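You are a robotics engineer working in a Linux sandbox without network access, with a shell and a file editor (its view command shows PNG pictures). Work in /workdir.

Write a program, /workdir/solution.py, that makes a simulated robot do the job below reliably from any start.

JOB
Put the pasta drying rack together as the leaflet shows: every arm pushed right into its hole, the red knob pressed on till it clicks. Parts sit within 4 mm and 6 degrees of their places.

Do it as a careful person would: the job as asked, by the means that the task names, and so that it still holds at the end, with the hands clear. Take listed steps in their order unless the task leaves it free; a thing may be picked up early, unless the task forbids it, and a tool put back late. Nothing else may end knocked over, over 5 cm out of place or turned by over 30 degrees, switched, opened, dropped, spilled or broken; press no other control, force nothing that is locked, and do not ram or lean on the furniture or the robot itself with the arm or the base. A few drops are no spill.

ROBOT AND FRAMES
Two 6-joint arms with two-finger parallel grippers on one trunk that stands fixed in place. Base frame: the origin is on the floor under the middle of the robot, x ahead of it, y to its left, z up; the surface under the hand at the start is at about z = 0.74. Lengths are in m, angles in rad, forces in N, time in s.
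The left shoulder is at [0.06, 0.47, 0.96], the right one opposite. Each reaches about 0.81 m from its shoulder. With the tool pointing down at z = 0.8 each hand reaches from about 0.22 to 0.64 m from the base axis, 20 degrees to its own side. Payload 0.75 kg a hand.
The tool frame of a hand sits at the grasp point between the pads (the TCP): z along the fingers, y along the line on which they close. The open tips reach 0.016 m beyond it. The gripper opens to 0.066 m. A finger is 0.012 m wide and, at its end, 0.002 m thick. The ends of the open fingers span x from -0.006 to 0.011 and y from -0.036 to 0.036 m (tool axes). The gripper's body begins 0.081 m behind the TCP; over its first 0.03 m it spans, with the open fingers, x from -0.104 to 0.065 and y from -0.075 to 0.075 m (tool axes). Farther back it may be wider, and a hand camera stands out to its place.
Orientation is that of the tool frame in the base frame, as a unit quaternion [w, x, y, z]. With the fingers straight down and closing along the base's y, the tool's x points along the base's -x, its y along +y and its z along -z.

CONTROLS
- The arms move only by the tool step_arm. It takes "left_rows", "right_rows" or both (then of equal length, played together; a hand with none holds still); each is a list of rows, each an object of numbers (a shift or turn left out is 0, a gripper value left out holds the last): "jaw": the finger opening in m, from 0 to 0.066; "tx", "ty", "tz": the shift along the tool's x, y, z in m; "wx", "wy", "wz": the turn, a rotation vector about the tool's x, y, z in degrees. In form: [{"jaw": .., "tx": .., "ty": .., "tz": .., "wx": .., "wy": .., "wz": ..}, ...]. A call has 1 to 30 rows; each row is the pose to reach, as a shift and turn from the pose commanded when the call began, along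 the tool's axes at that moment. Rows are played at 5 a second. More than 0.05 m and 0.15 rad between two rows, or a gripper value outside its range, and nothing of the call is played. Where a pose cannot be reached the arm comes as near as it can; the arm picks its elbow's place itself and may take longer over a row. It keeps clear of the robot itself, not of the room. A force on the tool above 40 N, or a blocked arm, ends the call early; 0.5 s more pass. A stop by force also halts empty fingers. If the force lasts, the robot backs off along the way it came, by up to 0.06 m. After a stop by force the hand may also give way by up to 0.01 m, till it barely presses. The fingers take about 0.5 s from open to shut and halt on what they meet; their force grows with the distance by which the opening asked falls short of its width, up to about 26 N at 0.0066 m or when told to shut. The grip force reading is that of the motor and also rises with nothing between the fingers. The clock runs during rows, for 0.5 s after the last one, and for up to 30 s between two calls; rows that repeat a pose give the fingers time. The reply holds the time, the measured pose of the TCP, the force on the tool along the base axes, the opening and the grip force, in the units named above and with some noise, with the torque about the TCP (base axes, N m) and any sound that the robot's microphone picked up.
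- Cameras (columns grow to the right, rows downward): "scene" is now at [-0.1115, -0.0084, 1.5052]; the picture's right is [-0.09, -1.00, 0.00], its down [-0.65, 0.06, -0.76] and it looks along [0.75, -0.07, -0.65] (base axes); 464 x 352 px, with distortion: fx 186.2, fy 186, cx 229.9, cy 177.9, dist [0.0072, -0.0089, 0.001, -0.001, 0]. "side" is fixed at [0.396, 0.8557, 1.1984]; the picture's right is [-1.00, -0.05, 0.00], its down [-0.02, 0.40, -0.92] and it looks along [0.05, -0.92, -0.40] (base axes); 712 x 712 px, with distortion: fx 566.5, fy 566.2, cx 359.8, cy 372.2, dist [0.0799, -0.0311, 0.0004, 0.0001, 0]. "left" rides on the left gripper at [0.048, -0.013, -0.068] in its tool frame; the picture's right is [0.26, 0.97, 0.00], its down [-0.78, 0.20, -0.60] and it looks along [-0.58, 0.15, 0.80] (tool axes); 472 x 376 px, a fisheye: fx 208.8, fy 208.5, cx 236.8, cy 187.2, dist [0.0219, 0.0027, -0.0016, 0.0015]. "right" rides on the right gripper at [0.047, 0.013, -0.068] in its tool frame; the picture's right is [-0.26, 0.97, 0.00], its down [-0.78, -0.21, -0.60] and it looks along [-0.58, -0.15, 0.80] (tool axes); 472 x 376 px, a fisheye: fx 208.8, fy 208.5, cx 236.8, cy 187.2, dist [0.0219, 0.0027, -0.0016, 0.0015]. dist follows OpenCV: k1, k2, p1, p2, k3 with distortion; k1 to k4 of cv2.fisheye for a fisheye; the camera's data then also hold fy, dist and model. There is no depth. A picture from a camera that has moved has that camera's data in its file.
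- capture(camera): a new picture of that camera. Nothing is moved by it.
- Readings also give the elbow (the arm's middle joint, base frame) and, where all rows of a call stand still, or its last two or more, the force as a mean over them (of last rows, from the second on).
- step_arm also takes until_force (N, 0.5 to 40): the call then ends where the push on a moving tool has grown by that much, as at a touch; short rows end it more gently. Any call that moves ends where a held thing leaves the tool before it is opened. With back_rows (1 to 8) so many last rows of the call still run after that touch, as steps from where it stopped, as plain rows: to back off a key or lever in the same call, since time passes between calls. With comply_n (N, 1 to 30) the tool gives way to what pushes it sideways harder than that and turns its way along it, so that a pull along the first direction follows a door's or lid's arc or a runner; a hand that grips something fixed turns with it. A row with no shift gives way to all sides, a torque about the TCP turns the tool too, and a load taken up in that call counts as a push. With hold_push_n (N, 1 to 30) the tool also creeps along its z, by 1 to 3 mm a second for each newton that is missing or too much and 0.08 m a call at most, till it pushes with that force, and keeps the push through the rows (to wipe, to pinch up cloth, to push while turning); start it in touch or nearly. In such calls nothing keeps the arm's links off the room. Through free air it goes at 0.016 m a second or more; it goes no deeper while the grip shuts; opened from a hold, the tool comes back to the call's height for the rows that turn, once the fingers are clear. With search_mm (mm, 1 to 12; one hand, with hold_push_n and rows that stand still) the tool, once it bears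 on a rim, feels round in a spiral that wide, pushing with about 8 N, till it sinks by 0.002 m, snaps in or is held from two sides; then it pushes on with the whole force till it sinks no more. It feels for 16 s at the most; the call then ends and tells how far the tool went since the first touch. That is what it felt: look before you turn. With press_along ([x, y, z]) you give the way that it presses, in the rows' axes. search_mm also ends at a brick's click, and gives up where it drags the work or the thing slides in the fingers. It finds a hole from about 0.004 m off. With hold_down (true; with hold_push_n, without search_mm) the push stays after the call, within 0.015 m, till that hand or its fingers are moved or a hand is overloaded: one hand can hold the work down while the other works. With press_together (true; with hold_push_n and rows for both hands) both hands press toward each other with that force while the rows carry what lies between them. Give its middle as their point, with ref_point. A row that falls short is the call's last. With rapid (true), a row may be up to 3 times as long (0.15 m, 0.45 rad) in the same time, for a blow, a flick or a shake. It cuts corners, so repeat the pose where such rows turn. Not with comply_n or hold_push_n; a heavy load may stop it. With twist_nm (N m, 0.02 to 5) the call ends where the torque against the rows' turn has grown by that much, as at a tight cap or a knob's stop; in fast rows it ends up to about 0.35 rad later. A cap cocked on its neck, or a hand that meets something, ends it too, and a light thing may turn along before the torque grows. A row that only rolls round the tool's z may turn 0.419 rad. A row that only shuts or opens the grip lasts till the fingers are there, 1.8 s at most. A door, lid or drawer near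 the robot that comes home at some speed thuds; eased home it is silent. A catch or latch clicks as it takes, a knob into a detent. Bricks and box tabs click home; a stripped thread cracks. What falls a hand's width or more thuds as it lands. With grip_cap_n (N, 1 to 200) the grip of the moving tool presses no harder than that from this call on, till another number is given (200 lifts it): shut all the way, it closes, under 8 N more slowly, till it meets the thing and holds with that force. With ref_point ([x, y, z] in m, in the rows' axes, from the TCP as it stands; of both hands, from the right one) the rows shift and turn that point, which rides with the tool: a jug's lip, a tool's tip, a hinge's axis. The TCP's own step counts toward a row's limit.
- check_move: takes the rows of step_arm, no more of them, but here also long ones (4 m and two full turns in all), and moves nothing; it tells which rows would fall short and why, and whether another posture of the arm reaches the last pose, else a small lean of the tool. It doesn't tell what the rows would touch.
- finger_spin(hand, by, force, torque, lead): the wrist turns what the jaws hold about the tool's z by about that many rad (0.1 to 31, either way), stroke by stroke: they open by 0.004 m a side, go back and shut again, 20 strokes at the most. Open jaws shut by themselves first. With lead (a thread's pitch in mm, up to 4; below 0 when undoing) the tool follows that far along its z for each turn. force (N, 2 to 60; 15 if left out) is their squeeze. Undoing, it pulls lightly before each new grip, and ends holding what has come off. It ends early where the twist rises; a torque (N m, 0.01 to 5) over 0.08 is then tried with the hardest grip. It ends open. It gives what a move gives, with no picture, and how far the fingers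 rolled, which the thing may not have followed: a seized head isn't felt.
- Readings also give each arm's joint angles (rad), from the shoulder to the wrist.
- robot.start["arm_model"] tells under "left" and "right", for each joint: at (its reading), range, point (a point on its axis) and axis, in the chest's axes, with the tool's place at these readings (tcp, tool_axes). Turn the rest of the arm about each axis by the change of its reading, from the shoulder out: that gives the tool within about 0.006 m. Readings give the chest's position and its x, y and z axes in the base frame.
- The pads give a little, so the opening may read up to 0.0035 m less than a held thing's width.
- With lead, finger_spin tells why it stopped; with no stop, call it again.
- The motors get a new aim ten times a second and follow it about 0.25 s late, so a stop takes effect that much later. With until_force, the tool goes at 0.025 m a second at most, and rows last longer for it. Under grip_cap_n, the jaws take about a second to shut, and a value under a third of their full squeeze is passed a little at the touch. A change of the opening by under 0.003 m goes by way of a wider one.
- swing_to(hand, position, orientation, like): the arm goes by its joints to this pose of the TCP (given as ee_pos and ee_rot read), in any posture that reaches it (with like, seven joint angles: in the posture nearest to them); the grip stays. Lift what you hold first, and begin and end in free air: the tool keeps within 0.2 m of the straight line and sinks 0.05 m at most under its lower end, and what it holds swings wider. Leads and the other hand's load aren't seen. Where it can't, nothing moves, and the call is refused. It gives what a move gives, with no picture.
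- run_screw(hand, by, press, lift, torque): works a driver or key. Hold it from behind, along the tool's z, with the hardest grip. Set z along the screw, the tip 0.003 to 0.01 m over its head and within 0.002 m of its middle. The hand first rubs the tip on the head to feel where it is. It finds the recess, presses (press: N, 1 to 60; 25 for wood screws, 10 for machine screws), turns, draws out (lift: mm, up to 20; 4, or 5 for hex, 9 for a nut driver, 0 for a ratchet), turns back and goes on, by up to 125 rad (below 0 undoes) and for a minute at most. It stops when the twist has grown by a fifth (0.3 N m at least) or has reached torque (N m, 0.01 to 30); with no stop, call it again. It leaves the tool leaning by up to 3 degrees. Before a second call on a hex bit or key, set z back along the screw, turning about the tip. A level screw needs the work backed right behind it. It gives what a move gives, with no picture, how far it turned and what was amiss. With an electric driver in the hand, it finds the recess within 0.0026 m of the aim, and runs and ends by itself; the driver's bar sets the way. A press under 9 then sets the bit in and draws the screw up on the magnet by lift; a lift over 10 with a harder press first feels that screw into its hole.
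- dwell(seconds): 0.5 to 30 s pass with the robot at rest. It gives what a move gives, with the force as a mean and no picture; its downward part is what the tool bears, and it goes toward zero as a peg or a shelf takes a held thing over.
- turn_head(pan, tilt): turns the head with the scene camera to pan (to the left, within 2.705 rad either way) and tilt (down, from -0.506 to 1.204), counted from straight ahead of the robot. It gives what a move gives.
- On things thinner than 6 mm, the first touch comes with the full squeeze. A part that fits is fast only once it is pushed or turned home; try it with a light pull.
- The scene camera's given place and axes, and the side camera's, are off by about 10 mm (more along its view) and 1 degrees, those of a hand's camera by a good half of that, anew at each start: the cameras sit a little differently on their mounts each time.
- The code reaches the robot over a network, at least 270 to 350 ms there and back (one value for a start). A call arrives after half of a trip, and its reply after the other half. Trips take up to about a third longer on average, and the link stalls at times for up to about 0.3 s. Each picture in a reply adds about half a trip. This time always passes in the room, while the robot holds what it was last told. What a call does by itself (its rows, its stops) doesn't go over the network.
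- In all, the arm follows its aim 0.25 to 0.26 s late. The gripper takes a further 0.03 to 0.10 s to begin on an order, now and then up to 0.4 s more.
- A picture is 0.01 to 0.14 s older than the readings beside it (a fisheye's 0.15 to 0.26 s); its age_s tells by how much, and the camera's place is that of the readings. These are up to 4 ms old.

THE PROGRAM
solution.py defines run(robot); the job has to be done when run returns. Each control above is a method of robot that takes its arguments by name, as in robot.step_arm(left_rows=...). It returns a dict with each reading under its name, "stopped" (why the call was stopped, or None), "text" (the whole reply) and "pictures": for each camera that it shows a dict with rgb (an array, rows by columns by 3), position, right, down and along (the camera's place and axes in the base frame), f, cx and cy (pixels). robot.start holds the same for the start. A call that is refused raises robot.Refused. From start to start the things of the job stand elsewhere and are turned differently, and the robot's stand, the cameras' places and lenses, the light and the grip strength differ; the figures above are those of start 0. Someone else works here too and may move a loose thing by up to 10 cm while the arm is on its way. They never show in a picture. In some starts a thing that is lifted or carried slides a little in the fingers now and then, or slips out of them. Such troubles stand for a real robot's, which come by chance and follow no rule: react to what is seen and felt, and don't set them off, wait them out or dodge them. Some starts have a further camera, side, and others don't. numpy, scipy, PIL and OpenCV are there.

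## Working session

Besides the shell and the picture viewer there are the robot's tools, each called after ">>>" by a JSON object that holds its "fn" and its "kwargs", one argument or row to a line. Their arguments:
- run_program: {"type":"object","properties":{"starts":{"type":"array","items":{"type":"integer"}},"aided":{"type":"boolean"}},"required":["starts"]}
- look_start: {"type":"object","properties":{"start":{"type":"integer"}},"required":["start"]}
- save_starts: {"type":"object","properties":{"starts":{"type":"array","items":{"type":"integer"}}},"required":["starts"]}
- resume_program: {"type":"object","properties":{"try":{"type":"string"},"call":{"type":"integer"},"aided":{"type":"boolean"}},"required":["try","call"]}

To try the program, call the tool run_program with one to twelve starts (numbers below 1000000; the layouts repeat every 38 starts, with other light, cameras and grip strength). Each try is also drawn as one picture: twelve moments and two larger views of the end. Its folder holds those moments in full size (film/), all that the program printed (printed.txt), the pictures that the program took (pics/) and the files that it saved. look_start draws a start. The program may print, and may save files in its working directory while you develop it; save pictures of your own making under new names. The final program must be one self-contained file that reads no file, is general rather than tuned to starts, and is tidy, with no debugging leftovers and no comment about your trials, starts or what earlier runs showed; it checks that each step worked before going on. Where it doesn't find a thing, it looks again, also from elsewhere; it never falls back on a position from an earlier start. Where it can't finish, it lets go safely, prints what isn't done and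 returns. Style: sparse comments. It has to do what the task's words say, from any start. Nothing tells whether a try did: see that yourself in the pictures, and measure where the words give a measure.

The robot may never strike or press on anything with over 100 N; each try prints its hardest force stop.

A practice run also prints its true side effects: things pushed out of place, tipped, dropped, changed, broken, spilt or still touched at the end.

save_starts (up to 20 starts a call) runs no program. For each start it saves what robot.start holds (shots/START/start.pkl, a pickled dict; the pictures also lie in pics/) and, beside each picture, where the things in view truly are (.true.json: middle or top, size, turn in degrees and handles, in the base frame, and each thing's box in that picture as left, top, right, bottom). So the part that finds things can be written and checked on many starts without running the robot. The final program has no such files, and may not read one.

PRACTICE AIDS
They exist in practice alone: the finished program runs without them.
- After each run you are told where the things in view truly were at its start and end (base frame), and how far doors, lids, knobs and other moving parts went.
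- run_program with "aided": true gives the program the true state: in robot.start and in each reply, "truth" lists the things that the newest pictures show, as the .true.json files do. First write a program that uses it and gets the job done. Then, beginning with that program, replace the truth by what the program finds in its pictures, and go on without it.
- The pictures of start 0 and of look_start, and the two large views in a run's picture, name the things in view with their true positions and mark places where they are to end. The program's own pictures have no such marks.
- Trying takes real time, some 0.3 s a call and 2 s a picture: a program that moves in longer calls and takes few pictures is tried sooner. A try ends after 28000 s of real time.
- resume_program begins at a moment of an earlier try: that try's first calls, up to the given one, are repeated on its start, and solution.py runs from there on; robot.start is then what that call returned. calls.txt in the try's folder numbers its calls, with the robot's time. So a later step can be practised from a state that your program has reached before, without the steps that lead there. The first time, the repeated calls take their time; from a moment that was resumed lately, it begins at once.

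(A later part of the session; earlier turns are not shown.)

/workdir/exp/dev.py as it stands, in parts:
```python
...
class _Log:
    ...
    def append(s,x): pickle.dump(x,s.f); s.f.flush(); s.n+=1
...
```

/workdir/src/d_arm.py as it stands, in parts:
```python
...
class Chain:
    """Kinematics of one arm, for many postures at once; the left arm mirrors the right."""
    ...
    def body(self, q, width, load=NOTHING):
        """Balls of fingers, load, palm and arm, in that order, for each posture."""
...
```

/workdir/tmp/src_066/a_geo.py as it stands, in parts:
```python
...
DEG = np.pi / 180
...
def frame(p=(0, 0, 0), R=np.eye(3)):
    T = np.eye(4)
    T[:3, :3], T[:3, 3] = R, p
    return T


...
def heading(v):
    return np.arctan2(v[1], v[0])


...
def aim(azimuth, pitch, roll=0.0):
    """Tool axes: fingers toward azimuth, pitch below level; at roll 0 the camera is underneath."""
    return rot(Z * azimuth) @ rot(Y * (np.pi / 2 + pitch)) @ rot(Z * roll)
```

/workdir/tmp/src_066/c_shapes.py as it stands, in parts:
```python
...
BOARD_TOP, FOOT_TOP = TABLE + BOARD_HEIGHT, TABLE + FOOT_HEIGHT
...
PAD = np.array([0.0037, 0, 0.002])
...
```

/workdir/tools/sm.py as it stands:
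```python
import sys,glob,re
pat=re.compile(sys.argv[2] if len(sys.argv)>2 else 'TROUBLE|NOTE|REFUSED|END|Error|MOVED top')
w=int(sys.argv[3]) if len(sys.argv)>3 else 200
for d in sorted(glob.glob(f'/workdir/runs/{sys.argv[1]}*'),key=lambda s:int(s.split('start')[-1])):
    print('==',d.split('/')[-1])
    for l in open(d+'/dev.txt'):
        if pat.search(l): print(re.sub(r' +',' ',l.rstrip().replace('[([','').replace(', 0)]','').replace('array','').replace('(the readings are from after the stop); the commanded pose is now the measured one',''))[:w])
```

>>> {"fn": "run_program", "kwargs": {
  "starts": [1025,1026,1027,1028,1029,1030,1031,1032,1033,1034],
  "aided": true
}}

```text
start 1025: the program ran to its end; ended at 430 s after 253 calls; force stops 3, the hardest at 40 N; side effects: none; picture: runs/072_start1025/film.png
truly, at the start (base frame, m): rack foot middle [0.556, -0.019, 0.753], turned 146.0 degrees; rack post middle [0.771, 0.147, 0.862], turned -28.0 degrees; drying arm middle [0.448, 0.297, 0.77], turned -78.0 degrees; drying arm middle [0.465, -0.255, 0.77], turned -94.0 degrees; drying arm middle [0.495, 0.307, 0.77], turned -78.0 degrees; drying arm middle [0.513, -0.258, 0.77], turned -94.0 degrees; drying arm middle [0.542, 0.317, 0.77], turned -78.0 degrees; drying arm middle [0.561, -0.262, 0.77], turned -94.0 degrees; drying arm middle [0.589, 0.327, 0.77], turned -78.0 degrees; drying arm middle [0.609, -0.265, 0.77], turned -94.0 degrees; top knob middle [0.717, -0.209, 0.773], turned 139.0 degrees; drying board middle [0.571, 0.323, 0.756], turned -78.0 degrees; drying board middle [0.589, -0.264, 0.754], turned -94.0 degrees
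truly, at the end (base frame, m): rack foot middle [0.599, 0.001, 0.753], turned 145.0 degrees; rack post middle [0.599, 0.0, 0.867], turned -35.0 degrees; drying arm middle [0.448, 0.297, 0.77], turned -78.0 degrees; drying arm middle [0.465, -0.255, 0.77], turned -94.0 degrees; drying arm middle [0.495, 0.307, 0.77], turned -78.0 degrees; drying arm middle [0.513, -0.258, 0.77], turned -94.0 degrees; drying arm middle [0.542, 0.317, 0.77], turned -78.0 degrees; drying arm middle [0.561, -0.262, 0.77], turned -94.0 degrees; drying arm middle [0.589, 0.327, 0.77], turned -78.0 degrees; drying arm middle [0.609, -0.265, 0.77], turned -94.0 degrees; top knob middle [0.599, 0.0, 1.0], turned 119.0 degrees

start 1026: the program ran to its end; ended at 278 s after 171 calls; force stops 0; side effects: none; picture: runs/072_start1026/film.png
truly, at the start (base frame, m): rack foot middle [0.412, 0.001, 0.753], turned 110.0 degrees; rack post middle [0.695, 0.236, 0.862], turned -60.0 degrees; drying arm middle [0.393, 0.295, 0.77], turned -99.0 degrees; drying arm middle [0.424, -0.346, 0.77], turned -64.0 degrees; drying arm middle [0.441, 0.288, 0.77], turned -99.0 degrees; drying arm middle [0.467, -0.325, 0.77], turned -64.0 degrees; drying arm middle [0.488, 0.28, 0.77], turned -99.0 degrees; drying arm middle [0.51, -0.304, 0.77], turned -64.0 degrees; drying arm middle [0.535, 0.273, 0.77], turned -99.0 degrees; drying arm middle [0.553, -0.283, 0.77], turned -64.0 degrees; top knob middle [0.615, -0.248, 0.773], turned 112.0 degrees; drying board middle [0.518, 0.276, 0.756], turned -99.0 degrees; drying board middle [0.535, -0.291, 0.754], turned -64.0 degrees
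truly, at the end (base frame, m): rack foot middle [0.412, 0.001, 0.753], turned 110.0 degrees; rack post middle [0.412, 0.001, 0.867], turned -70.0 degrees; drying arm middle [0.393, 0.295, 0.77], turned -99.0 degrees; drying arm middle [0.424, -0.346, 0.77], turned -64.0 degrees; drying arm middle [0.441, 0.288, 0.77], turned -99.0 degrees; drying arm middle [0.467, -0.325, 0.77], turned -64.0 degrees; drying arm middle [0.488, 0.28, 0.77], turned -99.0 degrees; drying arm middle [0.51, -0.304, 0.77], turned -64.0 degrees; drying arm middle [0.535, 0.273, 0.77], turned -99.0 degrees; drying arm middle [0.553, -0.283, 0.77], turned -64.0 degrees; top knob middle [0.412, 0.001, 1.0], turned 112.0 degrees

start 1027: the program ran to its end; ended at 339 s after 207 calls; force stops 0; side effects: none; picture: runs/072_start1027/film.png
truly, at the start (base frame, m): rack foot middle [0.599, -0.067, 0.753], turned 26.0 degrees; rack post middle [0.58, 0.3, 0.874], turned -107.0 degrees; drying arm middle [0.333, 0.178, 0.77], turned -71.0 degrees; drying arm middle [0.351, -0.37, 0.77], turned -90.0 degrees; drying arm middle [0.379, 0.194, 0.77], turned -71.0 degrees; drying arm middle [0.399, -0.37, 0.77], turned -90.0 degrees; drying arm middle [0.424, 0.209, 0.77], turned -71.0 degrees; drying arm middle [0.447, -0.37, 0.77], turned -90.0 degrees; drying arm middle [0.469, 0.225, 0.77], turned -71.0 degrees; drying arm middle [0.495, -0.37, 0.77], turned -90.0 degrees; top knob middle [0.65, -0.32, 0.761], turned 125.0 degrees; drying board middle [0.452, 0.219, 0.756], turned -71.0 degrees
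truly, at the end (base frame, m): rack foot middle [0.481, -0.022, 0.753], turned 27.0 degrees; rack post middle [0.481, -0.022, 0.867], turned 117.0 degrees; drying arm middle [0.333, 0.178, 0.77], turned -71.0 degrees; drying arm middle [0.351, -0.37, 0.77], turned -90.0 degrees; drying arm middle [0.379, 0.194, 0.77], turned -71.0 degrees; drying arm middle [0.399, -0.37, 0.77], turned -90.0 degrees; drying arm middle [0.424, 0.209, 0.77], turned -71.0 degrees; drying arm middle [0.447, -0.37, 0.77], turned -90.0 degrees; drying arm middle [0.469, 0.225, 0.77], turned -71.0 degrees; drying arm middle [0.495, -0.37, 0.77], turned -90.0 degrees; top knob middle [0.481, -0.022, 1.0], turned 126.0 degrees; drying board middle [0.475, -0.37, 0.754], turned -90.0 degrees

start 1028: the program ran to its end; ended at 268 s after 176 calls; force stops 0; side effects: none; picture: runs/072_start1028/film.png
truly, at the start (base frame, m): rack foot middle [0.388, 0.034, 0.753], turned -103.0 degrees; rack post middle [0.661, 0.045, 0.862], turned 81.0 degrees; drying arm middle [0.315, 0.308, 0.77], turned -86.0 degrees; drying arm middle [0.343, -0.256, 0.77], turned -87.0 degrees; drying arm middle [0.363, 0.312, 0.77], turned -86.0 degrees; drying arm middle [0.391, -0.254, 0.77], turned -87.0 degrees; drying arm middle [0.411, 0.315, 0.77], turned -86.0 degrees; drying arm middle [0.439, -0.251, 0.77], turned -87.0 degrees; drying arm middle [0.459, 0.319, 0.77], turned -86.0 degrees; drying arm middle [0.487, -0.249, 0.77], turned -87.0 degrees; top knob middle [0.658, -0.237, 0.761], turned 89.0 degrees; drying board middle [0.441, 0.318, 0.756], turned -86.0 degrees; drying board middle [0.467, -0.25, 0.754], turned -87.0 degrees
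truly, at the end (base frame, m): rack foot middle [0.443, 0.005, 0.753], turned -105.0 degrees; rack post middle [0.444, 0.005, 0.867], turned 75.0 degrees; drying arm middle [0.315, 0.308, 0.77], turned -86.0 degrees; drying arm middle [0.343, -0.256, 0.77], turned -87.0 degrees; drying arm middle [0.363, 0.312, 0.77], turned -86.0 degrees; drying arm middle [0.391, -0.254, 0.77], turned -87.0 degrees; drying arm middle [0.411, 0.315, 0.77], turned -86.0 degrees; drying arm middle [0.439, -0.251, 0.77], turned -87.0 degrees; drying arm middle [0.459, 0.319, 0.77], turned -86.0 degrees; drying arm middle [0.487, -0.249, 0.77], turned -87.0 degrees; top knob middle [0.444, 0.005, 1.0], turned 118.0 degrees; drying board middle [0.441, 0.318, 0.756], turned -86.0 degrees; drying board middle [0.467, -0.25, 0.754], turned -87.0 degrees

start 1029: the program ran to its end; ended at 373 s after 221 calls; force stops 0; side effects: none; picture: runs/072_start1029/film.png
truly, at the start (base frame, m): rack foot middle [0.547, 0.104, 0.753], turned 2.0 degrees; rack post middle [0.427, 0.226, 0.862], turned -167.0 degrees; drying arm middle [0.47, 0.308, 0.77], turned -87.0 degrees; drying arm middle [0.479, -0.259, 0.77], turned -93.0 degrees; drying arm middle [0.517, 0.311, 0.77], turned -87.0 degrees; drying arm middle [0.527, -0.262, 0.77], turned -93.0 degrees; drying arm middle [0.565, 0.314, 0.77], turned -87.0 degrees; drying arm middle [0.575, -0.264, 0.77], turned -93.0 degrees; drying arm middle [0.613, 0.316, 0.77], turned -87.0 degrees; drying arm middle [0.623, -0.266, 0.77], turned -93.0 degrees; top knob middle [0.73, -0.298, 0.773], turned 30.0 degrees; drying board middle [0.595, 0.315, 0.756], turned -87.0 degrees
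truly, at the end (base frame, m): rack foot middle [0.479, 0.012, 0.753], turned 1.0 degrees; rack post middle [0.479, 0.012, 0.867], turned -89.0 degrees; drying arm middle [0.47, 0.308, 0.77], turned -87.0 degrees; drying arm middle [0.479, -0.259, 0.77], turned -93.0 degrees; drying arm middle [0.517, 0.311, 0.77], turned -87.0 degrees; drying arm middle [0.527, -0.262, 0.77], turned -93.0 degrees; drying arm middle [0.565, 0.314, 0.77], turned -87.0 degrees; drying arm middle [0.575, -0.264, 0.77], turned -93.0 degrees; drying arm middle [0.613, 0.316, 0.77], turned -87.0 degrees; drying arm middle [0.623, -0.266, 0.77], turned -93.0 degrees; top knob middle [0.479, 0.012, 1.0], turned 79.0 degrees

start 1030: the program ran to its end; ended at 624 s after 414 calls; force stops 0; side effects: none; picture: runs/072_start1030/film.png
truly, at the start (base frame, m): rack foot middle [0.451, 0.028, 0.753], turned -68.0 degrees; rack post middle [0.609, 0.153, 0.862], turned 158.0 degrees; drying arm middle [0.411, 0.304, 0.77], turned -88.0 degrees; drying arm middle [0.414, -0.197, 0.77], turned -113.0 degrees; drying arm middle [0.459, 0.306, 0.77], turned -88.0 degrees; drying arm middle [0.458, -0.216, 0.77], turned -113.0 degrees; drying arm middle [0.507, 0.307, 0.77], turned -88.0 degrees; drying arm middle [0.502, -0.235, 0.77], turned -113.0 degrees; drying arm middle [0.555, 0.308, 0.77], turned -88.0 degrees; drying arm middle [0.546, -0.254, 0.77], turned -113.0 degrees; top knob middle [0.626, -0.32, 0.773], turned 14.0 degrees; drying board middle [0.537, 0.308, 0.756], turned -88.0 degrees; drying board middle [0.528, -0.246, 0.754], turned -113.0 degrees
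truly, at the end (base frame, m): rack foot middle [0.451, 0.028, 0.753], turned -68.0 degrees; rack post middle [0.451, 0.029, 0.867], turned 112.0 degrees; drying arm middle [0.411, 0.304, 0.77], turned -88.0 degrees; drying arm middle [0.414, -0.197, 0.77], turned -113.0 degrees; drying arm middle [0.459, 0.306, 0.77], turned -88.0 degrees; drying arm middle [0.458, -0.216, 0.77], turned -113.0 degrees; drying arm middle [0.507, 0.307, 0.77], turned -88.0 degrees; drying arm middle [0.502, -0.235, 0.77], turned -113.0 degrees; drying arm middle [0.555, 0.308, 0.77], turned -88.0 degrees; drying arm middle [0.546, -0.254, 0.77], turned -113.0 degrees; top knob middle [0.451, 0.029, 1.0], turned 10.0 degrees

start 1031: the program ran to its end; ended at 299 s after 185 calls; force stops 0; side effects: none; picture: runs/072_start1031/film.png
truly, at the start (base frame, m): rack foot middle [0.555, -0.079, 0.753], turned -137.0 degrees; rack post middle [0.646, 0.076, 0.862], turned -164.0 degrees; drying arm middle [0.325, 0.224, 0.77], turned -89.0 degrees; drying arm middle [0.335, -0.376, 0.77], turned -84.0 degrees; drying arm middle [0.373, 0.225, 0.77], turned -89.0 degrees; drying arm middle [0.383, -0.371, 0.77], turned -84.0 degrees; drying arm middle [0.421, 0.225, 0.77], turned -89.0 degrees; drying arm middle [0.43, -0.367, 0.77], turned -84.0 degrees; drying arm middle [0.469, 0.225, 0.77], turned -89.0 degrees; drying arm middle [0.478, -0.362, 0.77], turned -84.0 degrees; top knob middle [0.605, -0.394, 0.773], turned 122.0 degrees; drying board middle [0.451, 0.225, 0.756], turned -89.0 degrees
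truly, at the end (base frame, m): rack foot middle [0.471, -0.013, 0.753], turned -137.0 degrees; rack post middle [0.471, -0.013, 0.867], turned -137.0 degrees; drying arm middle [0.325, 0.224, 0.77], turned -89.0 degrees; drying arm middle [0.335, -0.376, 0.77], turned -84.0 degrees; drying arm middle [0.373, 0.225, 0.77], turned -89.0 degrees; drying arm middle [0.383, -0.371, 0.77], turned -84.0 degrees; drying arm middle [0.421, 0.225, 0.77], turned -89.0 degrees; drying arm middle [0.43, -0.367, 0.77], turned -84.0 degrees; drying arm middle [0.469, 0.225, 0.77], turned -89.0 degrees; drying arm middle [0.478, -0.362, 0.77], turned -84.0 degrees; top knob middle [0.471, -0.013, 1.0], turned 156.0 degrees; drying board middle [0.458, -0.364, 0.754], turned -84.0 degrees

start 1032: the program ran to its end; ended at 378 s after 223 calls; force stops 0; side effects: none; picture: runs/072_start1032/film.png
truly, at the start (base frame, m): rack foot middle [0.511, 0.115, 0.753], turned 180.0 degrees; rack post middle [0.638, 0.08, 0.862], turned -158.0 degrees; drying arm middle [0.399, 0.376, 0.77], turned -91.0 degrees; drying arm middle [0.406, -0.173, 0.77], turned -107.0 degrees; drying arm middle [0.447, 0.375, 0.77], turned -91.0 degrees; drying arm middle [0.452, -0.188, 0.77], turned -107.0 degrees; drying arm middle [0.495, 0.375, 0.77], turned -91.0 degrees; drying arm middle [0.498, -0.202, 0.77], turned -107.0 degrees; drying arm middle [0.543, 0.374, 0.77], turned -91.0 degrees; drying arm middle [0.544, -0.216, 0.77], turned -107.0 degrees; top knob middle [0.618, -0.183, 0.773], turned 30.0 degrees; drying board middle [0.525, 0.374, 0.756], turned -91.0 degrees
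truly, at the end (base frame, m): rack foot middle [0.458, 0.031, 0.753], turned 179.0 degrees; rack post middle [0.458, 0.031, 0.867], turned -90.0 degrees; drying arm middle [0.399, 0.376, 0.77], turned -91.0 degrees; drying arm middle [0.406, -0.173, 0.77], turned -107.0 degrees; drying arm middle [0.447, 0.375, 0.77], turned -91.0 degrees; drying arm middle [0.452, -0.188, 0.77], turned -107.0 degrees; drying arm middle [0.495, 0.375, 0.77], turned -91.0 degrees; drying arm middle [0.498, -0.202, 0.77], turned -107.0 degrees; drying arm middle [0.543, 0.374, 0.77], turned -91.0 degrees; drying arm middle [0.544, -0.216, 0.77], turned -107.0 degrees; top knob middle [0.458, 0.031, 1.0], turned 13.0 degrees; drying board middle [0.525, 0.374, 0.756], turned -91.0 degrees

start 1033: the program ran to its end; ended at 399 s after 234 calls; force stops 0; side effects: none; picture: runs/072_start1033/film.png
truly, at the start (base frame, m): rack foot middle [0.442, 0.156, 0.753], turned 104.0 degrees; rack post middle [0.658, 0.297, 0.862], turned 164.0 degrees; drying arm middle [0.341, 0.379, 0.77], turned -90.0 degrees; drying arm middle [0.34, -0.203, 0.77], turned -85.0 degrees; drying arm middle [0.389, 0.379, 0.77], turned -90.0 degrees; drying arm middle [0.387, -0.199, 0.77], turned -85.0 degrees; drying arm middle [0.437, 0.379, 0.77], turned -90.0 degrees; drying arm middle [0.435, -0.195, 0.77], turned -85.0 degrees; drying arm middle [0.485, 0.38, 0.77], turned -90.0 degrees; drying arm middle [0.483, -0.191, 0.77], turned -85.0 degrees; top knob middle [0.611, -0.184, 0.773], turned 107.0 degrees; drying board middle [0.467, 0.38, 0.756], turned -90.0 degrees; drying board middle [0.463, -0.192, 0.754], turned -85.0 degrees
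truly, at the end (base frame, m): rack foot middle [0.459, 0.033, 0.753], turned 103.0 degrees; rack post middle [0.459, 0.033, 0.867], turned 104.0 degrees; drying arm middle [0.341, 0.379, 0.77], turned -90.0 degrees; drying arm middle [0.34, -0.203, 0.77], turned -85.0 degrees; drying arm middle [0.389, 0.379, 0.77], turned -90.0 degrees; drying arm middle [0.387, -0.199, 0.77], turned -85.0 degrees; drying arm middle [0.437, 0.379, 0.77], turned -90.0 degrees; drying arm middle [0.435, -0.195, 0.77], turned -85.0 degrees; drying arm middle [0.485, 0.38, 0.77], turned -90.0 degrees; drying arm middle [0.483, -0.191, 0.77], turned -85.0 degrees; top knob middle [0.459, 0.033, 1.0], turned 76.0 degrees; drying board middle [0.467, 0.38, 0.756], turned -90.0 degrees

start 1034: the program ran to its end; ended at 270 s after 174 calls; force stops 0; side effects: none; picture: runs/072_start1034/film.png
truly, at the start (base frame, m): rack foot middle [0.473, 0.133, 0.753], turned -92.0 degrees; rack post middle [0.649, 0.117, 0.862], turned -18.0 degrees; drying arm middle [0.351, 0.364, 0.77], turned -87.0 degrees; drying arm middle [0.377, -0.207, 0.77], turned -91.0 degrees; drying arm middle [0.399, 0.366, 0.77], turned -87.0 degrees; drying arm middle [0.425, -0.208, 0.77], turned -91.0 degrees; drying arm middle [0.447, 0.368, 0.77], turned -87.0 degrees; drying arm middle [0.473, -0.209, 0.77], turned -91.0 degrees; drying arm middle [0.495, 0.37, 0.77], turned -87.0 degrees; drying arm middle [0.521, -0.21, 0.77], turned -91.0 degrees; top knob middle [0.64, -0.178, 0.773], turned -103.0 degrees; drying board middle [0.477, 0.369, 0.756], turned -87.0 degrees; drying board middle [0.501, -0.21, 0.754], turned -91.0 degrees
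truly, at the end (base frame, m): rack foot middle [0.463, 0.013, 0.753], turned -95.0 degrees; rack post middle [0.463, 0.013, 0.867], turned -94.0 degrees; drying arm middle [0.351, 0.364, 0.77], turned -87.0 degrees; drying arm middle [0.377, -0.207, 0.77], turned -91.0 degrees; drying arm middle [0.399, 0.366, 0.77], turned -87.0 degrees; drying arm middle [0.425, -0.208, 0.77], turned -91.0 degrees; drying arm middle [0.447, 0.368, 0.77], turned -87.0 degrees; drying arm middle [0.473, -0.209, 0.77], turned -91.0 degrees; drying arm middle [0.495, 0.37, 0.77], turned -87.0 degrees; drying arm middle [0.521, -0.21, 0.77], turned -91.0 degrees; top knob middle [0.463, 0.013, 1.0], turned -62.0 degrees; drying board middle [0.477, 0.369, 0.756], turned -87.0 degrees
```

```bash
cd /workdir; python3 tools/sm.py 072 'TROUBLE|FAR|LAY|Error|PUT|place ' 130 | awk '{k=$2 $3 $4 $5 $6 $7; if(k!=p) print; p=k}' | cut -c1-130; grep -v "cmp\|creep" runs/072_start1025/dev.txt | sed -n 26,75p | cut -c1-150
```

```text
== 072_start1025
 38 place [0.47 0. ] [ 0.56 -0.024]
 51 place [0.47 0. ] [ 0.488 -0.004]
 79 FAR [0.6176 0.0111 0.766 ] 0.599, 0.001, 0.753], 145.0
 80 place [0.47 0. ] [ 0.604 -0.004]
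 101 TROUBLE Trouble('the left arm was stopped: stopped in row 3 (left hand): the force on the tool passed its limit at 40 N ') [(
 113 place [0.47 0. ] [ 0.604 -0.004]
 145 FAR after 0.599, 0.001, 0.753], 145.0
 151 LAY 70 356.87165999948337
 177 PUT BACK
 188 TROUBLE Unseen("the knob wasn't seen where it should be") [('set_knob', 1945), ('press_knob', 1927), ('fetch_any', 1630), ('f
== 072_start1026
 39 place [0.46 0. ] [0.42 0. ]
 41 FAR [ 0.6309 -0.0101 0.766 ] 0.412, 0.001, 0.753], 110.0
 42 place [0.46 0. ] [0.42 0. ]
 90 FAR after 0.412, 0.001, 0.753], 110.0
 96 LAY 103 135.32002082912928
 121 PUT BACK
== 072_start1027
 38 place [ 0.47 -0.01] [ 0.604 -0.064]
 52 place [ 0.47 -0.01] [ 0.484 -0.016]
 54 FAR [0.6223 0.0097 0.766 ] 0.481, -0.022, 0.753], 27.0
 55 place [ 0.47 -0.01] [ 0.492 -0.016]
 93 FAR after 0.481, -0.022, 0.753], 27.0
 98 LAY 140 55.23146832425018
 126 PUT BACK
 150 TROUBLE Stuck("the knob can't be brought to its hole like this") [('set_knob', 1945), ('press_knob', 1928), ('bring', 1691)]
 160 PUT BACK
== 072_start1028
 39 place [0.46 0. ] [0.396 0.04 ]
 52 place [0.46 0. ] [0.452 0.008]
 94 FAR after 0.443, 0.005, 0.753], -105.0
 101 LAY 140 286.6449823511396
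 129 PUT BACK
== 072_start1029
 45 place [0.47 0. ] [0.552 0.104]
 59 place [0.47 0. ] [0.484 0.016]
 61 FAR [0.636 0.0001 0.766 ] 0.479, 0.012, 0.753], 1.0
 62 place [0.47 0. ] [0.484 0.016]
 103 FAR after 0.479, 0.012, 0.753], 1.0
 109 LAY 103 41.689930694315144
 133 PUT BACK
 142 TROUBLE Unseen("the knob wasn't seen where it should be") [('set_knob', 1945), ('press_knob', 1927), ('fetch_any', 1630), ('f
== 072_start1030
 38 place [0.47 0.02] [0.46 0.024]
 76 FAR after 0.451, 0.028, 0.753], -68.0
 81 LAY 103 57.88046635714127
 107 PUT BACK
 213 TROUBLE Trouble("the knob wouldn't go in") [('set_knob', 1945), ('press_knob', 1930), ('enter', 1242)]
 309 TROUBLE Trouble("the knob didn't click") [('set_knob', 1945), ('press_knob', 1932)]
 346 TROUBLE Unseen("the knob wasn't seen where it should be") [('set_knob', 1945), ('press_knob', 1930), ('enter', 1238), ('try_h
 354 TROUBLE Stuck("the knob can't be brought to its hole like this") [('set_knob', 1945), ('press_knob', 1928), ('bring', 1691)]
 364 PUT BACK
== 072_start1031
 38 place [ 0.46 -0.01] [ 0.556 -0.08 ]
 51 place [ 0.46 -0.01] [ 0.476 -0.016]
 91 FAR after 0.471, -0.013, 0.753], -137.0
 97 LAY 140 36.07442344177752
 121 PUT BACK
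== 072_start1032
 36 place [0.39 0.07] [0.52 0.112]
 49 place [0.47 0.03] [0.404 0.072]
 62 place [0.46 0.04] [0.464 0.024]
 63 place [0.47 0.04] [0.464 0.024]
 105 FAR after 0.458, 0.031, 0.753], 179.0
 111 LAY 103 356.51234342066005
 139 PUT BACK
 160 TROUBLE Stuck("the knob can't be brought to its hole like this") [('set_knob', 1945), ('press_knob', 1928), ('bring', 1691)]
 169 PUT BACK
== 072_start1033
 37 place [0.46 0.03] [0.448 0.156]
 50 place [0.46 0.03] [0.464 0.036]
 52 FAR [0.6212 0.0014 0.766 ] 0.459, 0.033, 0.753], 103.0
 53 place [0.46 0.03] [0.464 0.036]
 91 FAR after 0.459, 0.033, 0.753], 103.0
 96 LAY 140 53.31772318969438
 123 PUT BACK
 147 TROUBLE Stuck("the knob can't be brought to its hole like this") [('set_knob', 1945), ('press_knob', 1928), ('bring', 1691)]
 157 PUT BACK
 169 TROUBLE Unseen("the knob wasn't seen where it should be") [('set_knob', 1945), ('press_knob', 1927), ('fetch_any', 1630), ('f
== 072_start1034
 36 place [0.46 0. ] [0.48 0.124]
 52 place [0.46 0. ] [0.468 0.004]
 90 FAR after 0.463, 0.013, 0.753], -95.0
 95 LAY 140 89.25737459614392
 122 PUT BACK
  37 STEP place_foot ()
  38 SURVEY t=60 real=71 foot [ 0.56  -0.024] [([0.556, -0.019, 0.753], 146.0, 0)] {'post': 2, 'arm': 8, 'knob': 2, 'stray arm': 0} {}
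  38   place [0.47 0.  ] [ 0.56  -0.024]
  41    see foot 0.82 1 [ 1.5 -0.7  2.2  1.   0.1 -4.1]
  41     foot [ 0.5629 -0.0238] 56 [([0.556, -0.019, 0.753], 146.0, 0)]
  51 MOVED rack foot [ 0.556 -0.019  0.753] [0.48  0.001 0.753] 0
  51 SURVEY t=87 real=91 foot [ 0.488 -0.004] [([0.48, 0.001, 0.753], 146.0, 0)] {'post': 2, 'arm': 8, 'knob': 2, 'stray arm': 0} {}
  51   place [0.47 0.  ] [ 0.488 -0.004]
  55    see foot 0.78 1 [ 2.5  4.7  0.4  0.   0.2 -4.5]
  55     foot [0.4853 0.0007] 55 [([0.48, 0.001, 0.753], 146.0, 0)]
  66 MOVED rack foot [0.48  0.001 0.753] [0.598 0.    0.753] 0
  66 SURVEY t=118 real=119 foot [ 0.604 -0.004] [([0.598, 0.0, 0.753], 145.0, 0)] {'post': 2, 'arm': 8, 'knob': 2, 'stray arm': 0} {}
  69    see foot 0.84 0 [ 2.   2.6  1.1 -0.1 -0.   0.3]
  69     foot [ 0.6029 -0.0008] 54 [([0.598, 0.0, 0.753], 145.0, 0)]
  79 SURVEY t=142 real=146 foot [ 0.604 -0.004] [([0.599, 0.001, 0.753], 145.0, 0)] {'post': 2, 'arm': 8, 'knob': 2, 'stray arm': 0} {}
  79 FAR [0.6176 0.0111 0.766 ] [([0.599, 0.001, 0.753], 145.0, 0)]
  79 STEP set_post ()
  80 SURVEY t=142 real=150 foot [ 0.604 -0.004] [([0.599, 0.001, 0.753], 145.0, 0)] {'post': 2, 'arm': 8, 'knob': 2, 'stray arm': 0} {}
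  80   place [0.47 0.  ] [ 0.604 -0.004]
  81 SURVEY t=142 real=154 foot [ 0.604 -0.004] [([0.599, 0.001, 0.753], 145.0, 0)] {'post': 2, 'arm': 8, 'knob': 2, 'stray arm': 0} {}
  81   place [0.47 0.  ] [ 0.604 -0.004]
  82 SURVEY t=142 real=157 foot [ 0.604 -0.004] [([0.599, 0.001, 0.753], 145.0, 0)] {'post': 2, 'arm': 8, 'knob': 2, 'stray arm': 0} {}
  82   place [0.47 0.  ] [ 0.604 -0.004]
  83 SURVEY t=142 real=160 foot [ 0.604 -0.004] [([0.599, 0.001, 0.753], 145.0, 0)] {'post': 2, 'arm': 8, 'knob': 2, 'stray arm': 0} {}
  86    see post 0.88 1 [36.2  6.2 -1.   0.2 -0.3  0.4]
  88    see post 0.93 0 [-1.4  0.7 -1.1  0.1  0.   0. ]
  89    see post 0.87 0 [-2.   0.3 -0.7  0.1  0.3  0.1]
  94   gripped left post 0.0389 [-0.6  0.   0.4  0.  -0.1  0.1]
  96    see held post 0.83 0 [ 2.1  1.8  0.4  0.4 -0.7  0.1]
  99    see foot 0.81 0 [-1.2 -0.7  1.1  0.4  0.5  0.9]
  99     foot [ 0.6051 -0.005 ] 55 [([0.599, 0.001, 0.753], 145.0, 0)]
 100 NOTE step_arm ['stopped in row 3 (left hand): the force on the tool passed its limit at 40 N (the readings are from after the stop); the commande
 101 TROUBLE Trouble('the left arm was stopped: stopped in row 3 (left hand): the force on the tool passed its limit at 40 N (the readings are from af
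 102 NOTE step_arm ['stopped in row 3 (left hand): the force on the tool passed its limit at 40 N (the readings are from after the stop); the commande
 105 NOTE step_arm ['stopped in row 4 (left hand): the force on the tool passed its limit at 40 N (the readings are from after the stop); the commande
 106 TROUBLE Trouble('the left arm was stopped: stopped in row 4 (left hand): the force on the tool passed its limit at 40 N (the readings are from af
 113 SURVEY t=201 real=232 foot [ 0.604 -0.004] [([0.599, 0.001, 0.753], 145.0, 0)] {'post': 0, 'arm': 8, 'knob': 2, 'stray arm': 0} {}
 113   place [0.47 0.  ] [ 0.604 -0.004]
 116    see foot 0.79 0 [-1.5 -0.5  1.   0.3  0.6  0.8]
 116     foot [ 0.6047 -0.0048] 55 [([0.599, 0.001, 0.753], 145.0, 0)]
 120    see held post 0.77 6 [ 71.9  19.9  14.1   6.1 -21.6  -0.4]
 121    see post 0.84 1 [ 5.8 -4.9 -0.8 -0.7  0.5  1.5]
 138 MOVED rack post [0.597 0.001 0.9  ] [ 0.6   -0.001  0.873] 1
 138    progress [13.4 -0.2] [0.6 0.8] 24N [([0.6, -0.001, 0.873], -35.0, 1)] [1]
 140    progress [18.8 -0.1] [0.6 0.7] 24N [([0.6, -0.001, 0.868], -35.0, 1)] [1]
 145    see post 0.79 0 [ 0.1 -0.   1.2  0.5  0.2 -0.1]
 145 FAR after [([0.599, 0.001, 0.753], 145.0, 0)]
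 151 SURVEY t=256 real=307 foot [0.604 0.   ] [([0.599, 0.001, 0.753], 145.0, 0)] {'post': 0, 'arm': 8, 'knob': 2, 'stray arm': 0} {}
 151 LAY 70 356.87165999948337
 151 STEP lay ()
```

```bash
cd /workdir && cat > tmp/r8.py <<'EOF'
exec(open('/workdir/tools/dv.py').read())
arm=Chain('right')
for x in (0.58,0.6,0.62,0.64,0.66):
  foot=np.array([x,0,FOOT_TOP]); shift=np.array([0.47-x,0,0]); out=[]
  for pitch in (65,55,45,40,35):
    row=[]
    for swerve in (0,):
        R = aim(heading(foot - arm.shoulder) + swerve * DEG, pitch * DEG)
        T = frame(foot - Z * 0.009, R) @ frame([-PAD[0], 0, -0.016])
        q, ease = arm.ease([[frame(s) @ T for s in (Z * 0.06, Z * 0, shift / 2, shift, shift + Z * 0.04)]])
        B=arm.body(q[0],0); out.append('%d: %.2f q%s low %.3f'%(pitch,ease[0],q[0,1,[1,2,4]].round(2),(B[1,16:,2]-B[1,16:,3]).min()))
  print(x,' | '.join(out))
EOF
python3 tmp/r8.py; grep -n "def aim" -A5 src/a_geo.py;  awk '$1>=128 && $1<=364' runs/072_start1030/dev.txt | grep -v "creep\|SURVEY" | cut -c1-150 | awk 'NR<=32'
```

```text
0.58 65: -0.16 q[1.38 0.2  1.12] low 0.808 | 55: 0.09 q[1.13 0.78 0.63] low 0.792 | 45: -0.04 q[1.04 1.04 0.27] low 0.774 | 40: -0.71 q[1.03 1.13 0.11] low 0.765 | 35: -4.68 q[1.02 1.2  0.04] low 0.755
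0.6 65: -0.16 q[1.38 0.2  1.12] low 0.808 | 55: -0.01 q[1.23 0.57 0.73] low 0.792 | 45: -0.02 q[1.1  0.91 0.34] low 0.774 | 40: -0.32 q[1.08 1.01 0.18] low 0.765 | 35: -1.45 q[1.07 1.09 0.02] low 0.755
0.62 65: -0.24 q[1.38 0.2  1.12] low 0.808 | 55: -0.19 q[1.41 0.2  0.92] low 0.792 | 45: -0.00 q[1.18 0.75 0.42] low 0.774 | 40: -0.07 q[1.14 0.88 0.25] low 0.765 | 35: -1.33 q[1.13 0.97 0.09] low 0.755
0.64 65: -0.33 q[1.38 0.2  1.12] low 0.808 | 55: -0.19 q[1.41 0.2  0.92] low 0.792 | 45: -0.07 q[1.3  0.52 0.55] low 0.774 | 40: -0.06 q[1.23 0.7  0.34] low 0.765 | 35: -1.19 q[1.2  0.82 0.16] low 0.755
0.66 65: -0.42 q[1.38 0.2  1.12] low 0.808 | 55: -0.22 q[1.41 0.2  0.92] low 0.793 | 45: -0.23 q[1.45 0.2  0.71] low 0.775 | 40: -0.14 q[1.37 0.42 0.48] low 0.765 | 35: -1.00 q[1.29 0.62 0.27] low 0.755
90:def aim(azimuth, pitch, roll=0.0):
91-    """Tool axes: fingers toward azimuth, pitch below level; at roll 0 the camera is underneath."""
92-    return rot(Z * azimuth) @ rot(Y * (np.pi / 2 + pitch)) @ rot(Z * roll)
93-
94-
 141    see held knob 0.84 0 [-0.  -0.  -0.  -0.2 -0.2  0. ]
 142    see knob 0.80 0 [ 2.8  5.5 -0.5 -1.6 -1.2  0. ]
 142      cmp 0.83 0.80 [  1.8  -4.8 -35.1  -1.8   2.    0. ] sd [3.2 0.8 0.7 0.9 2.1] read [ -1.9  -0.1 -35.5  -0.3   0.9]
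 142      cmp 0.73 0.84 [  0.1  -4.4 -35.1   0.3   1.8   0. ] sd [1.2 1.4 0.8 1.7 1.3] read [ -1.9  -0.1 -35.5  -0.3   0.9]
 145      cmp 0.78 0.94 [  3.2   1.3 -12.3  -0.4   0.2   0. ] sd [3.6 0.9 1.  1.1 1.8] read [  1.7   1.  -12.7  -0.4   0.2]
 145      cmp 0.68 0.84 [  0.7   0.1 -12.4   0.2   0.5   0. ] sd [0.5 1.  0.5 1.2 0.8] read [  1.7   1.  -12.7  -0.4   0.2]
 156    progress [-1.5  0.4] [0.3 0.3] 20N [([0.45, 0.035, 1.011], 54.0, 1)] [1]
 160      cmp 0.81 0.92 [  1.5   0.2 -11.9   0.2   0.2   0. ] sd [3.5 0.9 1.  1.1 1.7] read [ -0.5  -0.1 -12.2   0.    0. ]
 160      cmp 0.69 0.84 [ -0.2  -0.9 -11.9   0.4   0.3   0. ] sd [0.5 1.  0.5 1.2 0.8] read [ -0.5  -0.1 -12.2   0.    0. ]
 166    progress [-1.5  0.2] [1.4 0.3] 21N [([0.451, 0.034, 1.011], 55.0, 1)] [1]
 170      cmp 0.80 0.95 [  2.6   1.9 -13.3  -0.4   0.2   0. ] sd [3.7 0.9 1.  1.1 1.7] read [  1.2   1.1 -13.7  -0.    0.3]
 170      cmp 0.65 0.85 [  1.    0.6 -13.5   0.2   0.3   0. ] sd [0.5 1.1 0.5 1.2 0.8] read [  1.2   1.1 -13.7  -0.    0.3]
 177    progress [-1.4  0.2] [1.2 0.3] 21N [([0.452, 0.035, 1.012], 55.0, 1)] [1]
 181      cmp 0.80 0.95 [  2.1  -0.5 -13.1  -0.   -0.1   0. ] sd [3.6 0.9 1.  1.1 1.7] read [ -0.1  -1.  -13.4   0.2  -0.3]
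 181      cmp 0.67 0.85 [ -0.1  -1.6 -13.1   1.    0.2   0. ] sd [0.6 1.  0.5 1.2 0.8] read [ -0.1  -1.  -13.4   0.2  -0.3]
 189    progress [-1.5  0.2] [-1.8 -0.2] 20N [([0.447, 0.035, 1.012], 55.0, 1)] [0]
 193      cmp 0.83 0.93 [  0.2   1.4 -11.2  -0.3  -0.    0. ] sd [3.7 0.9 1.1 1.1 1.7] read [ -1.1   1.2 -11.8  -0.3  -0. ]
 193      cmp 0.66 0.85 [ -1.3   0.4 -11.3  -0.   -0.3   0. ] sd [0.5 1.1 0.5 1.2 0.8] read [ -1.1   1.2 -11.8  -0.3  -0. ]
 200    progress [-1.8  0.5] [-0.1  1.6] 20N [([0.45, 0.033, 1.011], 55.0, 1)] [0]
 204      cmp 0.80 0.94 [  3.4   1.7 -13.   -0.2   0.1   0. ] sd [3.7 0.9 1.1 1.2 1.7] read [  1.6   1.2 -12.8  -0.2  -0.2]
 204      cmp 0.66 0.85 [  1.8   0.5 -12.8   0.2  -0.1   0. ] sd [0.5 1.  0.5 1.2 0.8] read [  1.6   1.2 -12.8  -0.2  -0.2]
 211    progress [-1.   0.1] [ 1.3 -2. ] 21N [([0.449, 0.037, 1.011], 55.0, 1)] [0]
 213 TROUBLE Trouble("the knob wouldn't go in") [('set_knob', 1945), ('press_knob', 1930), ('enter', 1242)]
 235    see held knob 0.82 0 [ 0.  -0.1 -0.1 -0.1  0.  -0. ]
 236    see knob 0.77 1 [ 3.4  5.9  2.  -1.8 -1.   0. ]
 236      cmp 0.80 0.77 [  1.5  -7.8 -35.2  -1.8   1.2   0. ] sd [3.3 0.8 0.7 1.  2.1] read [ -2.5  -0.6 -34.6  -0.4   0.5]
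 236      cmp 0.73 0.82 [ -0.9  -7.2 -35.1  -0.    1.4   0. ] sd [1.3 1.4 0.9 1.6 1.4] read [ -2.5  -0.6 -34.6  -0.4   0.5]
 239      cmp 0.78 0.95 [ 3.4  2.7 -8.9 -0.4  0.1  0. ] sd [4.1 1.  1.2 1.2 1.8] read [ 2.5  1.9 -9.9 -0.3  0.1]
 239      cmp 0.64 0.83 [ 1.   1.4 -8.9  0.4  0.8  0. ] sd [0.4 1.1 0.5 1.2 0.8] read [ 2.5  1.9 -9.9 -0.3  0.1]
 250    progress [-1.4 -0. ] [ 0.1 -0.6] 20N [([0.449, 0.032, 1.011], 55.0, 1)] [0]
 254      cmp 0.81 0.95 [  2.3   1.  -14.4  -0.2   0.    0. ] sd [4.  1.  1.1 1.2 1.8] read [ -0.1   0.4 -15.4  -0.2  -0. ]
 254      cmp 0.69 0.84 [  0.1  -0.1 -14.4   0.2   0.2   0. ] sd [0.5 1.  0.5 1.2 0.8] read [ -0.1   0.4 -15.4  -0.2  -0. ]
```

```bash
cd /workdir && sed -n 76,253p src/f_joint.py; cat tools/nv.py
```

```text
class Joint:
    """A held part on its way into a hole of the site, with the other hand looking on from the side."""

    def __init__(self, arm, watcher, shape, site, seen, hole):
        self.arm, self.watcher, self.part = arm, watcher, arm.part
        self.shape, self.seen, self.last, self.hole = shape, seen, seen, hole
        self.target, self.tip, self.snaps = site @ hole, arm.held @ arm.part.tip, arm.rig.snaps

    def offset(self):
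        """The tip's pose in the hole's frame, by the arm's readings."""
        return inv(self.target) @ self.arm.pose @ self.tip

    def compare(self, view, site, part):
        """The tip's pose in the hole's frame as one picture shows it, and its covariance."""
        tip = part.pose @ self.part.tip
        offset = inv(site.pose @ self.hole) @ tip
        A, B, ray = adjoint(inv(tip) @ site.pose), adjoint(inv(self.part.tip)), np.r_[view.eye(tip), 0, 0, 0]
        cov = A @ inv(site.info) @ A.T + B @ inv(part.info) @ B.T
        cov += np.outer(ray, ray) * (0.003 * norm(ray) / self.part.width) ** 2
        return offset if self.part is POST else respun(offset, np.eye(4)), cov + spread(0.0003, 0.004)

    def covering(self, T):
        return [shell(placed(T, self.part.balls))] + list(finger_hulls(T @ inv(self.arm.held), self.arm.width))

    def side_view(self):
        """The watcher's picture, the site in it, and where the readings put the part."""
        view = self.watcher.look()
        guess = self.seen @ self.hole @ self.offset() @ inv(self.part.tip)
        bare = view.without(self.covering(guess))
        shoved = [(self.last, spread(0.012, 0.05))]
        site = locate(bare, self.shape, self.last, spread(0.003, 0.025), "hole", others=shoved)
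        self.last = site.pose
        return view, site, guess

    def own_view(self, view, part, offset, cov):
        guess, A = part.pose @ self.part.tip @ inv(offset) @ inv(self.hole), adjoint(self.hole)
        view, swing = view.without(self.covering(part.pose)[:1]), in_fingers(self.arm.held @ self.part.tip, 0, Y * 0.05)
        try:
            site = locate(view, self.shape, guess, A @ (cov + swing + spread(0.002, 0.02)) @ A.T, "hole")
        except Unseen:
            return []
        offset, cov = self.compare(view, site, part)
        return [(offset, cov + swing)]

    def check_spiral(self, view, T):
        """The holes repeat along their spiral; only the tenon tells which turn of it the post's fit is on."""
        scores = {i: view.refine(post_shape, T @ SPIRAL[i], spread(0.002, 0.02)).score for i in range(-3, 4)}
        best = max(scores, key=lambda i: scores[i] + 3 * (i == 0))
        if best:
            self.arm.held, self.arm.origin = self.arm.held @ SPIRAL[best], self.arm.origin @ SPIRAL[best]
            raise Trouble("the post faces another way than it seemed to")

    def measure(self, wide=False):
        """Corrects the tip's place from both hands' pictures; tells whether all that should show it did."""
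        arm, before = self.arm, self.arm.held
        own = felt(arm, wide) if wide or self.part is not POST else None
        if self.part is DOWEL and awkward(DOWEL, inv(arm.held)):
            raise Stuck("the arm has swung in the fingers")
        if wide or self.part is KNOB:
            self.tip = arm.held @ inv(before) @ self.tip
        view, site, guess = self.side_view()
        cov = spread(*((0.008, 0.04) if wide else (0.003, 0.025)), self.part.tip[:3, 3])
        cov += in_fingers(arm.held, 0, Y * (0.1 if wide else 0.02))
        view = view if wide else view.without(self.covering(guess)[1:])
        part = locate(view, self.part.lead_shape, guess, cov, self.part.name, wide)
        if wide and self.part is POST:
            self.check_spiral(view, part.pose)
        estimates = [self.compare(view, site, part)]
        if self.part is not POST:
            estimates += self.own_view(*own, *estimates[0])
        self.seen, self.tip = site.pose, inv(arm.pose) @ self.target @ fuse(estimates)
        if self.part is DOWEL:
            # The hand's own camera can't tell how a dowel has swung between the pads.
            swing = rotvec(between(arm.held[:3, 2], arm.pose[:3, :3].T @ part.pose[:3, 2]))[1]
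            arm.held = swung(arm.held, swing)
        return len(estimates) > 1 or self.part is POST

    def progress(self):
        """Where the tip is in the hole's frame, and how far the hole has given way."""
        view, site, T = self.side_view()
        if self.part is not DOWEL:
            cov = spread(0.003, 0.025, self.part.tip[:3, 3])
            T = locate(view.without(self.covering(T)[1:]), self.part.sunk_shape, T, cov, self.part.name).pose
        hole = site.pose @ self.hole
        return (inv(hole) @ T @ self.part.tip)[:3, 3], (inv(self.seen @ self.hole) @ hole)[2, 3]

    def stand_off(self, distance):
        """Brings the tip before the hole, coming from behind so that no joint has slack on the way in."""
        self.arm.slide(*[self.target @ frame(-Z * d) @ inv(self.tip) for d in (distance + 0.007, distance)])

    def creep(self, aside, advance):
        x = self.offset()[:3, 3]
        self.arm.nudge(self.target[:3, :3] @ np.r_[0.8 * (aside - x[:2]) * (x[2] < -0.001), advance])

    def push(self, distance):
        n = int(abs(distance) / 0.004) + 1
        self.arm.nudge(*np.outer(np.arange(1, n + 1) / n, self.target[:3, 2] * distance))

    def back_off(self, distance):
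        if self.offset()[2, 3] > -distance:
            self.push(-distance - self.offset()[2, 3])

    def align(self):
        for k in range(6):
            self.stand_off(0.013)
            sure = self.measure()
            x = gap(frame(-Z * 0.013), self.offset())
            if norm(x[:3]) < 0.005 and norm(x[3:]) < self.part.slant * (1 + k / 4) and (sure or k > 2):
                return
        raise Trouble(f"the {self.part.name} wouldn't line up")

    def try_hole(self, aside):
        self.align()
        for _ in range(7):
            x = self.offset()[:3, 3]
            if x[2] > -0.005 and norm(x[:2] - aside) < 0.0007:
                break
            self.creep(aside, np.clip(0.6 * (-0.003 - x[2]), -0.003, 0.004))
        for _ in range(3):
            self.creep(aside, min(0.004, self.part.depth - 0.003 - self.offset()[2, 3]))
        tip = self.progress()[0]
        if 0.0025 < tip[2] <= 0.006:
            self.push(0.005)
            tip = self.progress()[0]
        return tip[2] if norm(tip[:2]) < 0.007 else 0

    def enter(self):
        """Gets the tip a little way into the hole, and tells how far."""
        try:
            self.measure(wide=True)
            for aside in DITHER:
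                depth = self.try_hole(aside)
                if depth > 0.006:
                    return depth
                self.back_off(0.008)
            raise Trouble(f"the {self.part.name} wouldn't go in")
        except Trouble:
            self.back_off(0.03)
            raise

    def drive(self, depth):
        """Pushes the post on until it bottoms, and tells whether it is right in."""
        with suppress(Trouble):
            self.push(TENON_LENGTH - depth + 0.002)
            for _ in range(6):
                before, depth = depth, self.progress()[0][2]
                if depth > TENON_LENGTH - 0.002 or depth < before + 0.0005:
                    break
                self.push(0.004)
        return depth > TENON_LENGTH - 0.004

    def stroke(self, depth):
        """Sends a dowel home with fingers that slide along it: held fast, it would wedge in the loose post."""
        self.arm.grip(0, 1)
        with suppress(Trouble):
            for _ in range(4):
                self.push(max(HOLE_DEPTH + 0.005 - depth, 0.006))
                (_, _, depth), give = self.progress()
                if depth > HOLE_DEPTH + 0.005 or give > 0.012 and depth > 0.015:
                    break

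    def press(self):
        """Presses the knob on. It is fast if it clicks, or else if the post comes along at a light pull."""
        arm, rig = self.arm, self.arm.rig
        for force in (4, 8, 14, 22):
            if rig.snaps == self.snaps:
                rig.call("step_arm", **{arm.side + "_rows": [{}] * 10}, hold_push_n=force,
                         press_along=(-arm.pose[2, :3]).tolist())
        arm.resync()
        if rig.snaps > self.snaps:
            return True
        self.push(-0.011)
        (_, _, depth), give = self.progress()
        fast = depth > PEG_LENGTH - 0.004 and give < -0.003
        self.push(0.001 - give if fast else -0.02)
        return fast


# usage: nv.py RUN call[,call...] [half] [scale] : overlays of notes (fit: green/cyan, prior guess: red)
exec(open('/workdir/tools/dv.py').read())
run=sys.argv[1]; L=load(run); N=notes(run); ims=[]; lab=[]
half=int(sys.argv[3]) if len(sys.argv)>3 else 0; sc=float(sys.argv[4]) if len(sys.argv)>4 else 2
for c in map(int,sys.argv[2].split(',')):
    while not L[c][2]['pictures']: c+=1
    pic=list(L[c][2]['pictures'].values())[0]
    im=cv2.resize(pic['rgb'][...,::-1].copy(),None,fx=sc,fy=sc,interpolation=cv2.INTER_CUBIC); ns=[n for n in N if n['call']==c]; cen=[]
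    for n,col in zip(ns,[(255,0,0),(0,200,0),(0,0,255),(255,0,255),(255,255,0)]*9):
        for u in n['uv']: cv2.circle(im,tuple(int(a) for a in np.clip((u+0.5)*sc,-1e4,1e4)),1,col,-1)
        cen.append(np.median(n['uv'],0))
    if half: im=crop(im,np.mean(cen,0) if cen else (236,188),half,sc)
    ims.append(im); lab.append('%d %s '%(c,list(L[c][2]['pictures'])[0])+' '.join('%s %.2f'%(n['tag'],n['share']) for n in ns))
sheet(ims,int(sys.argv[5]) if len(sys.argv)>5 else 2,labels=lab)
```

```bash
cd /workdir && python3 tools/nv.py 072_start1030 144,145,156,200 300 4 2
```

```text
(no output)
```

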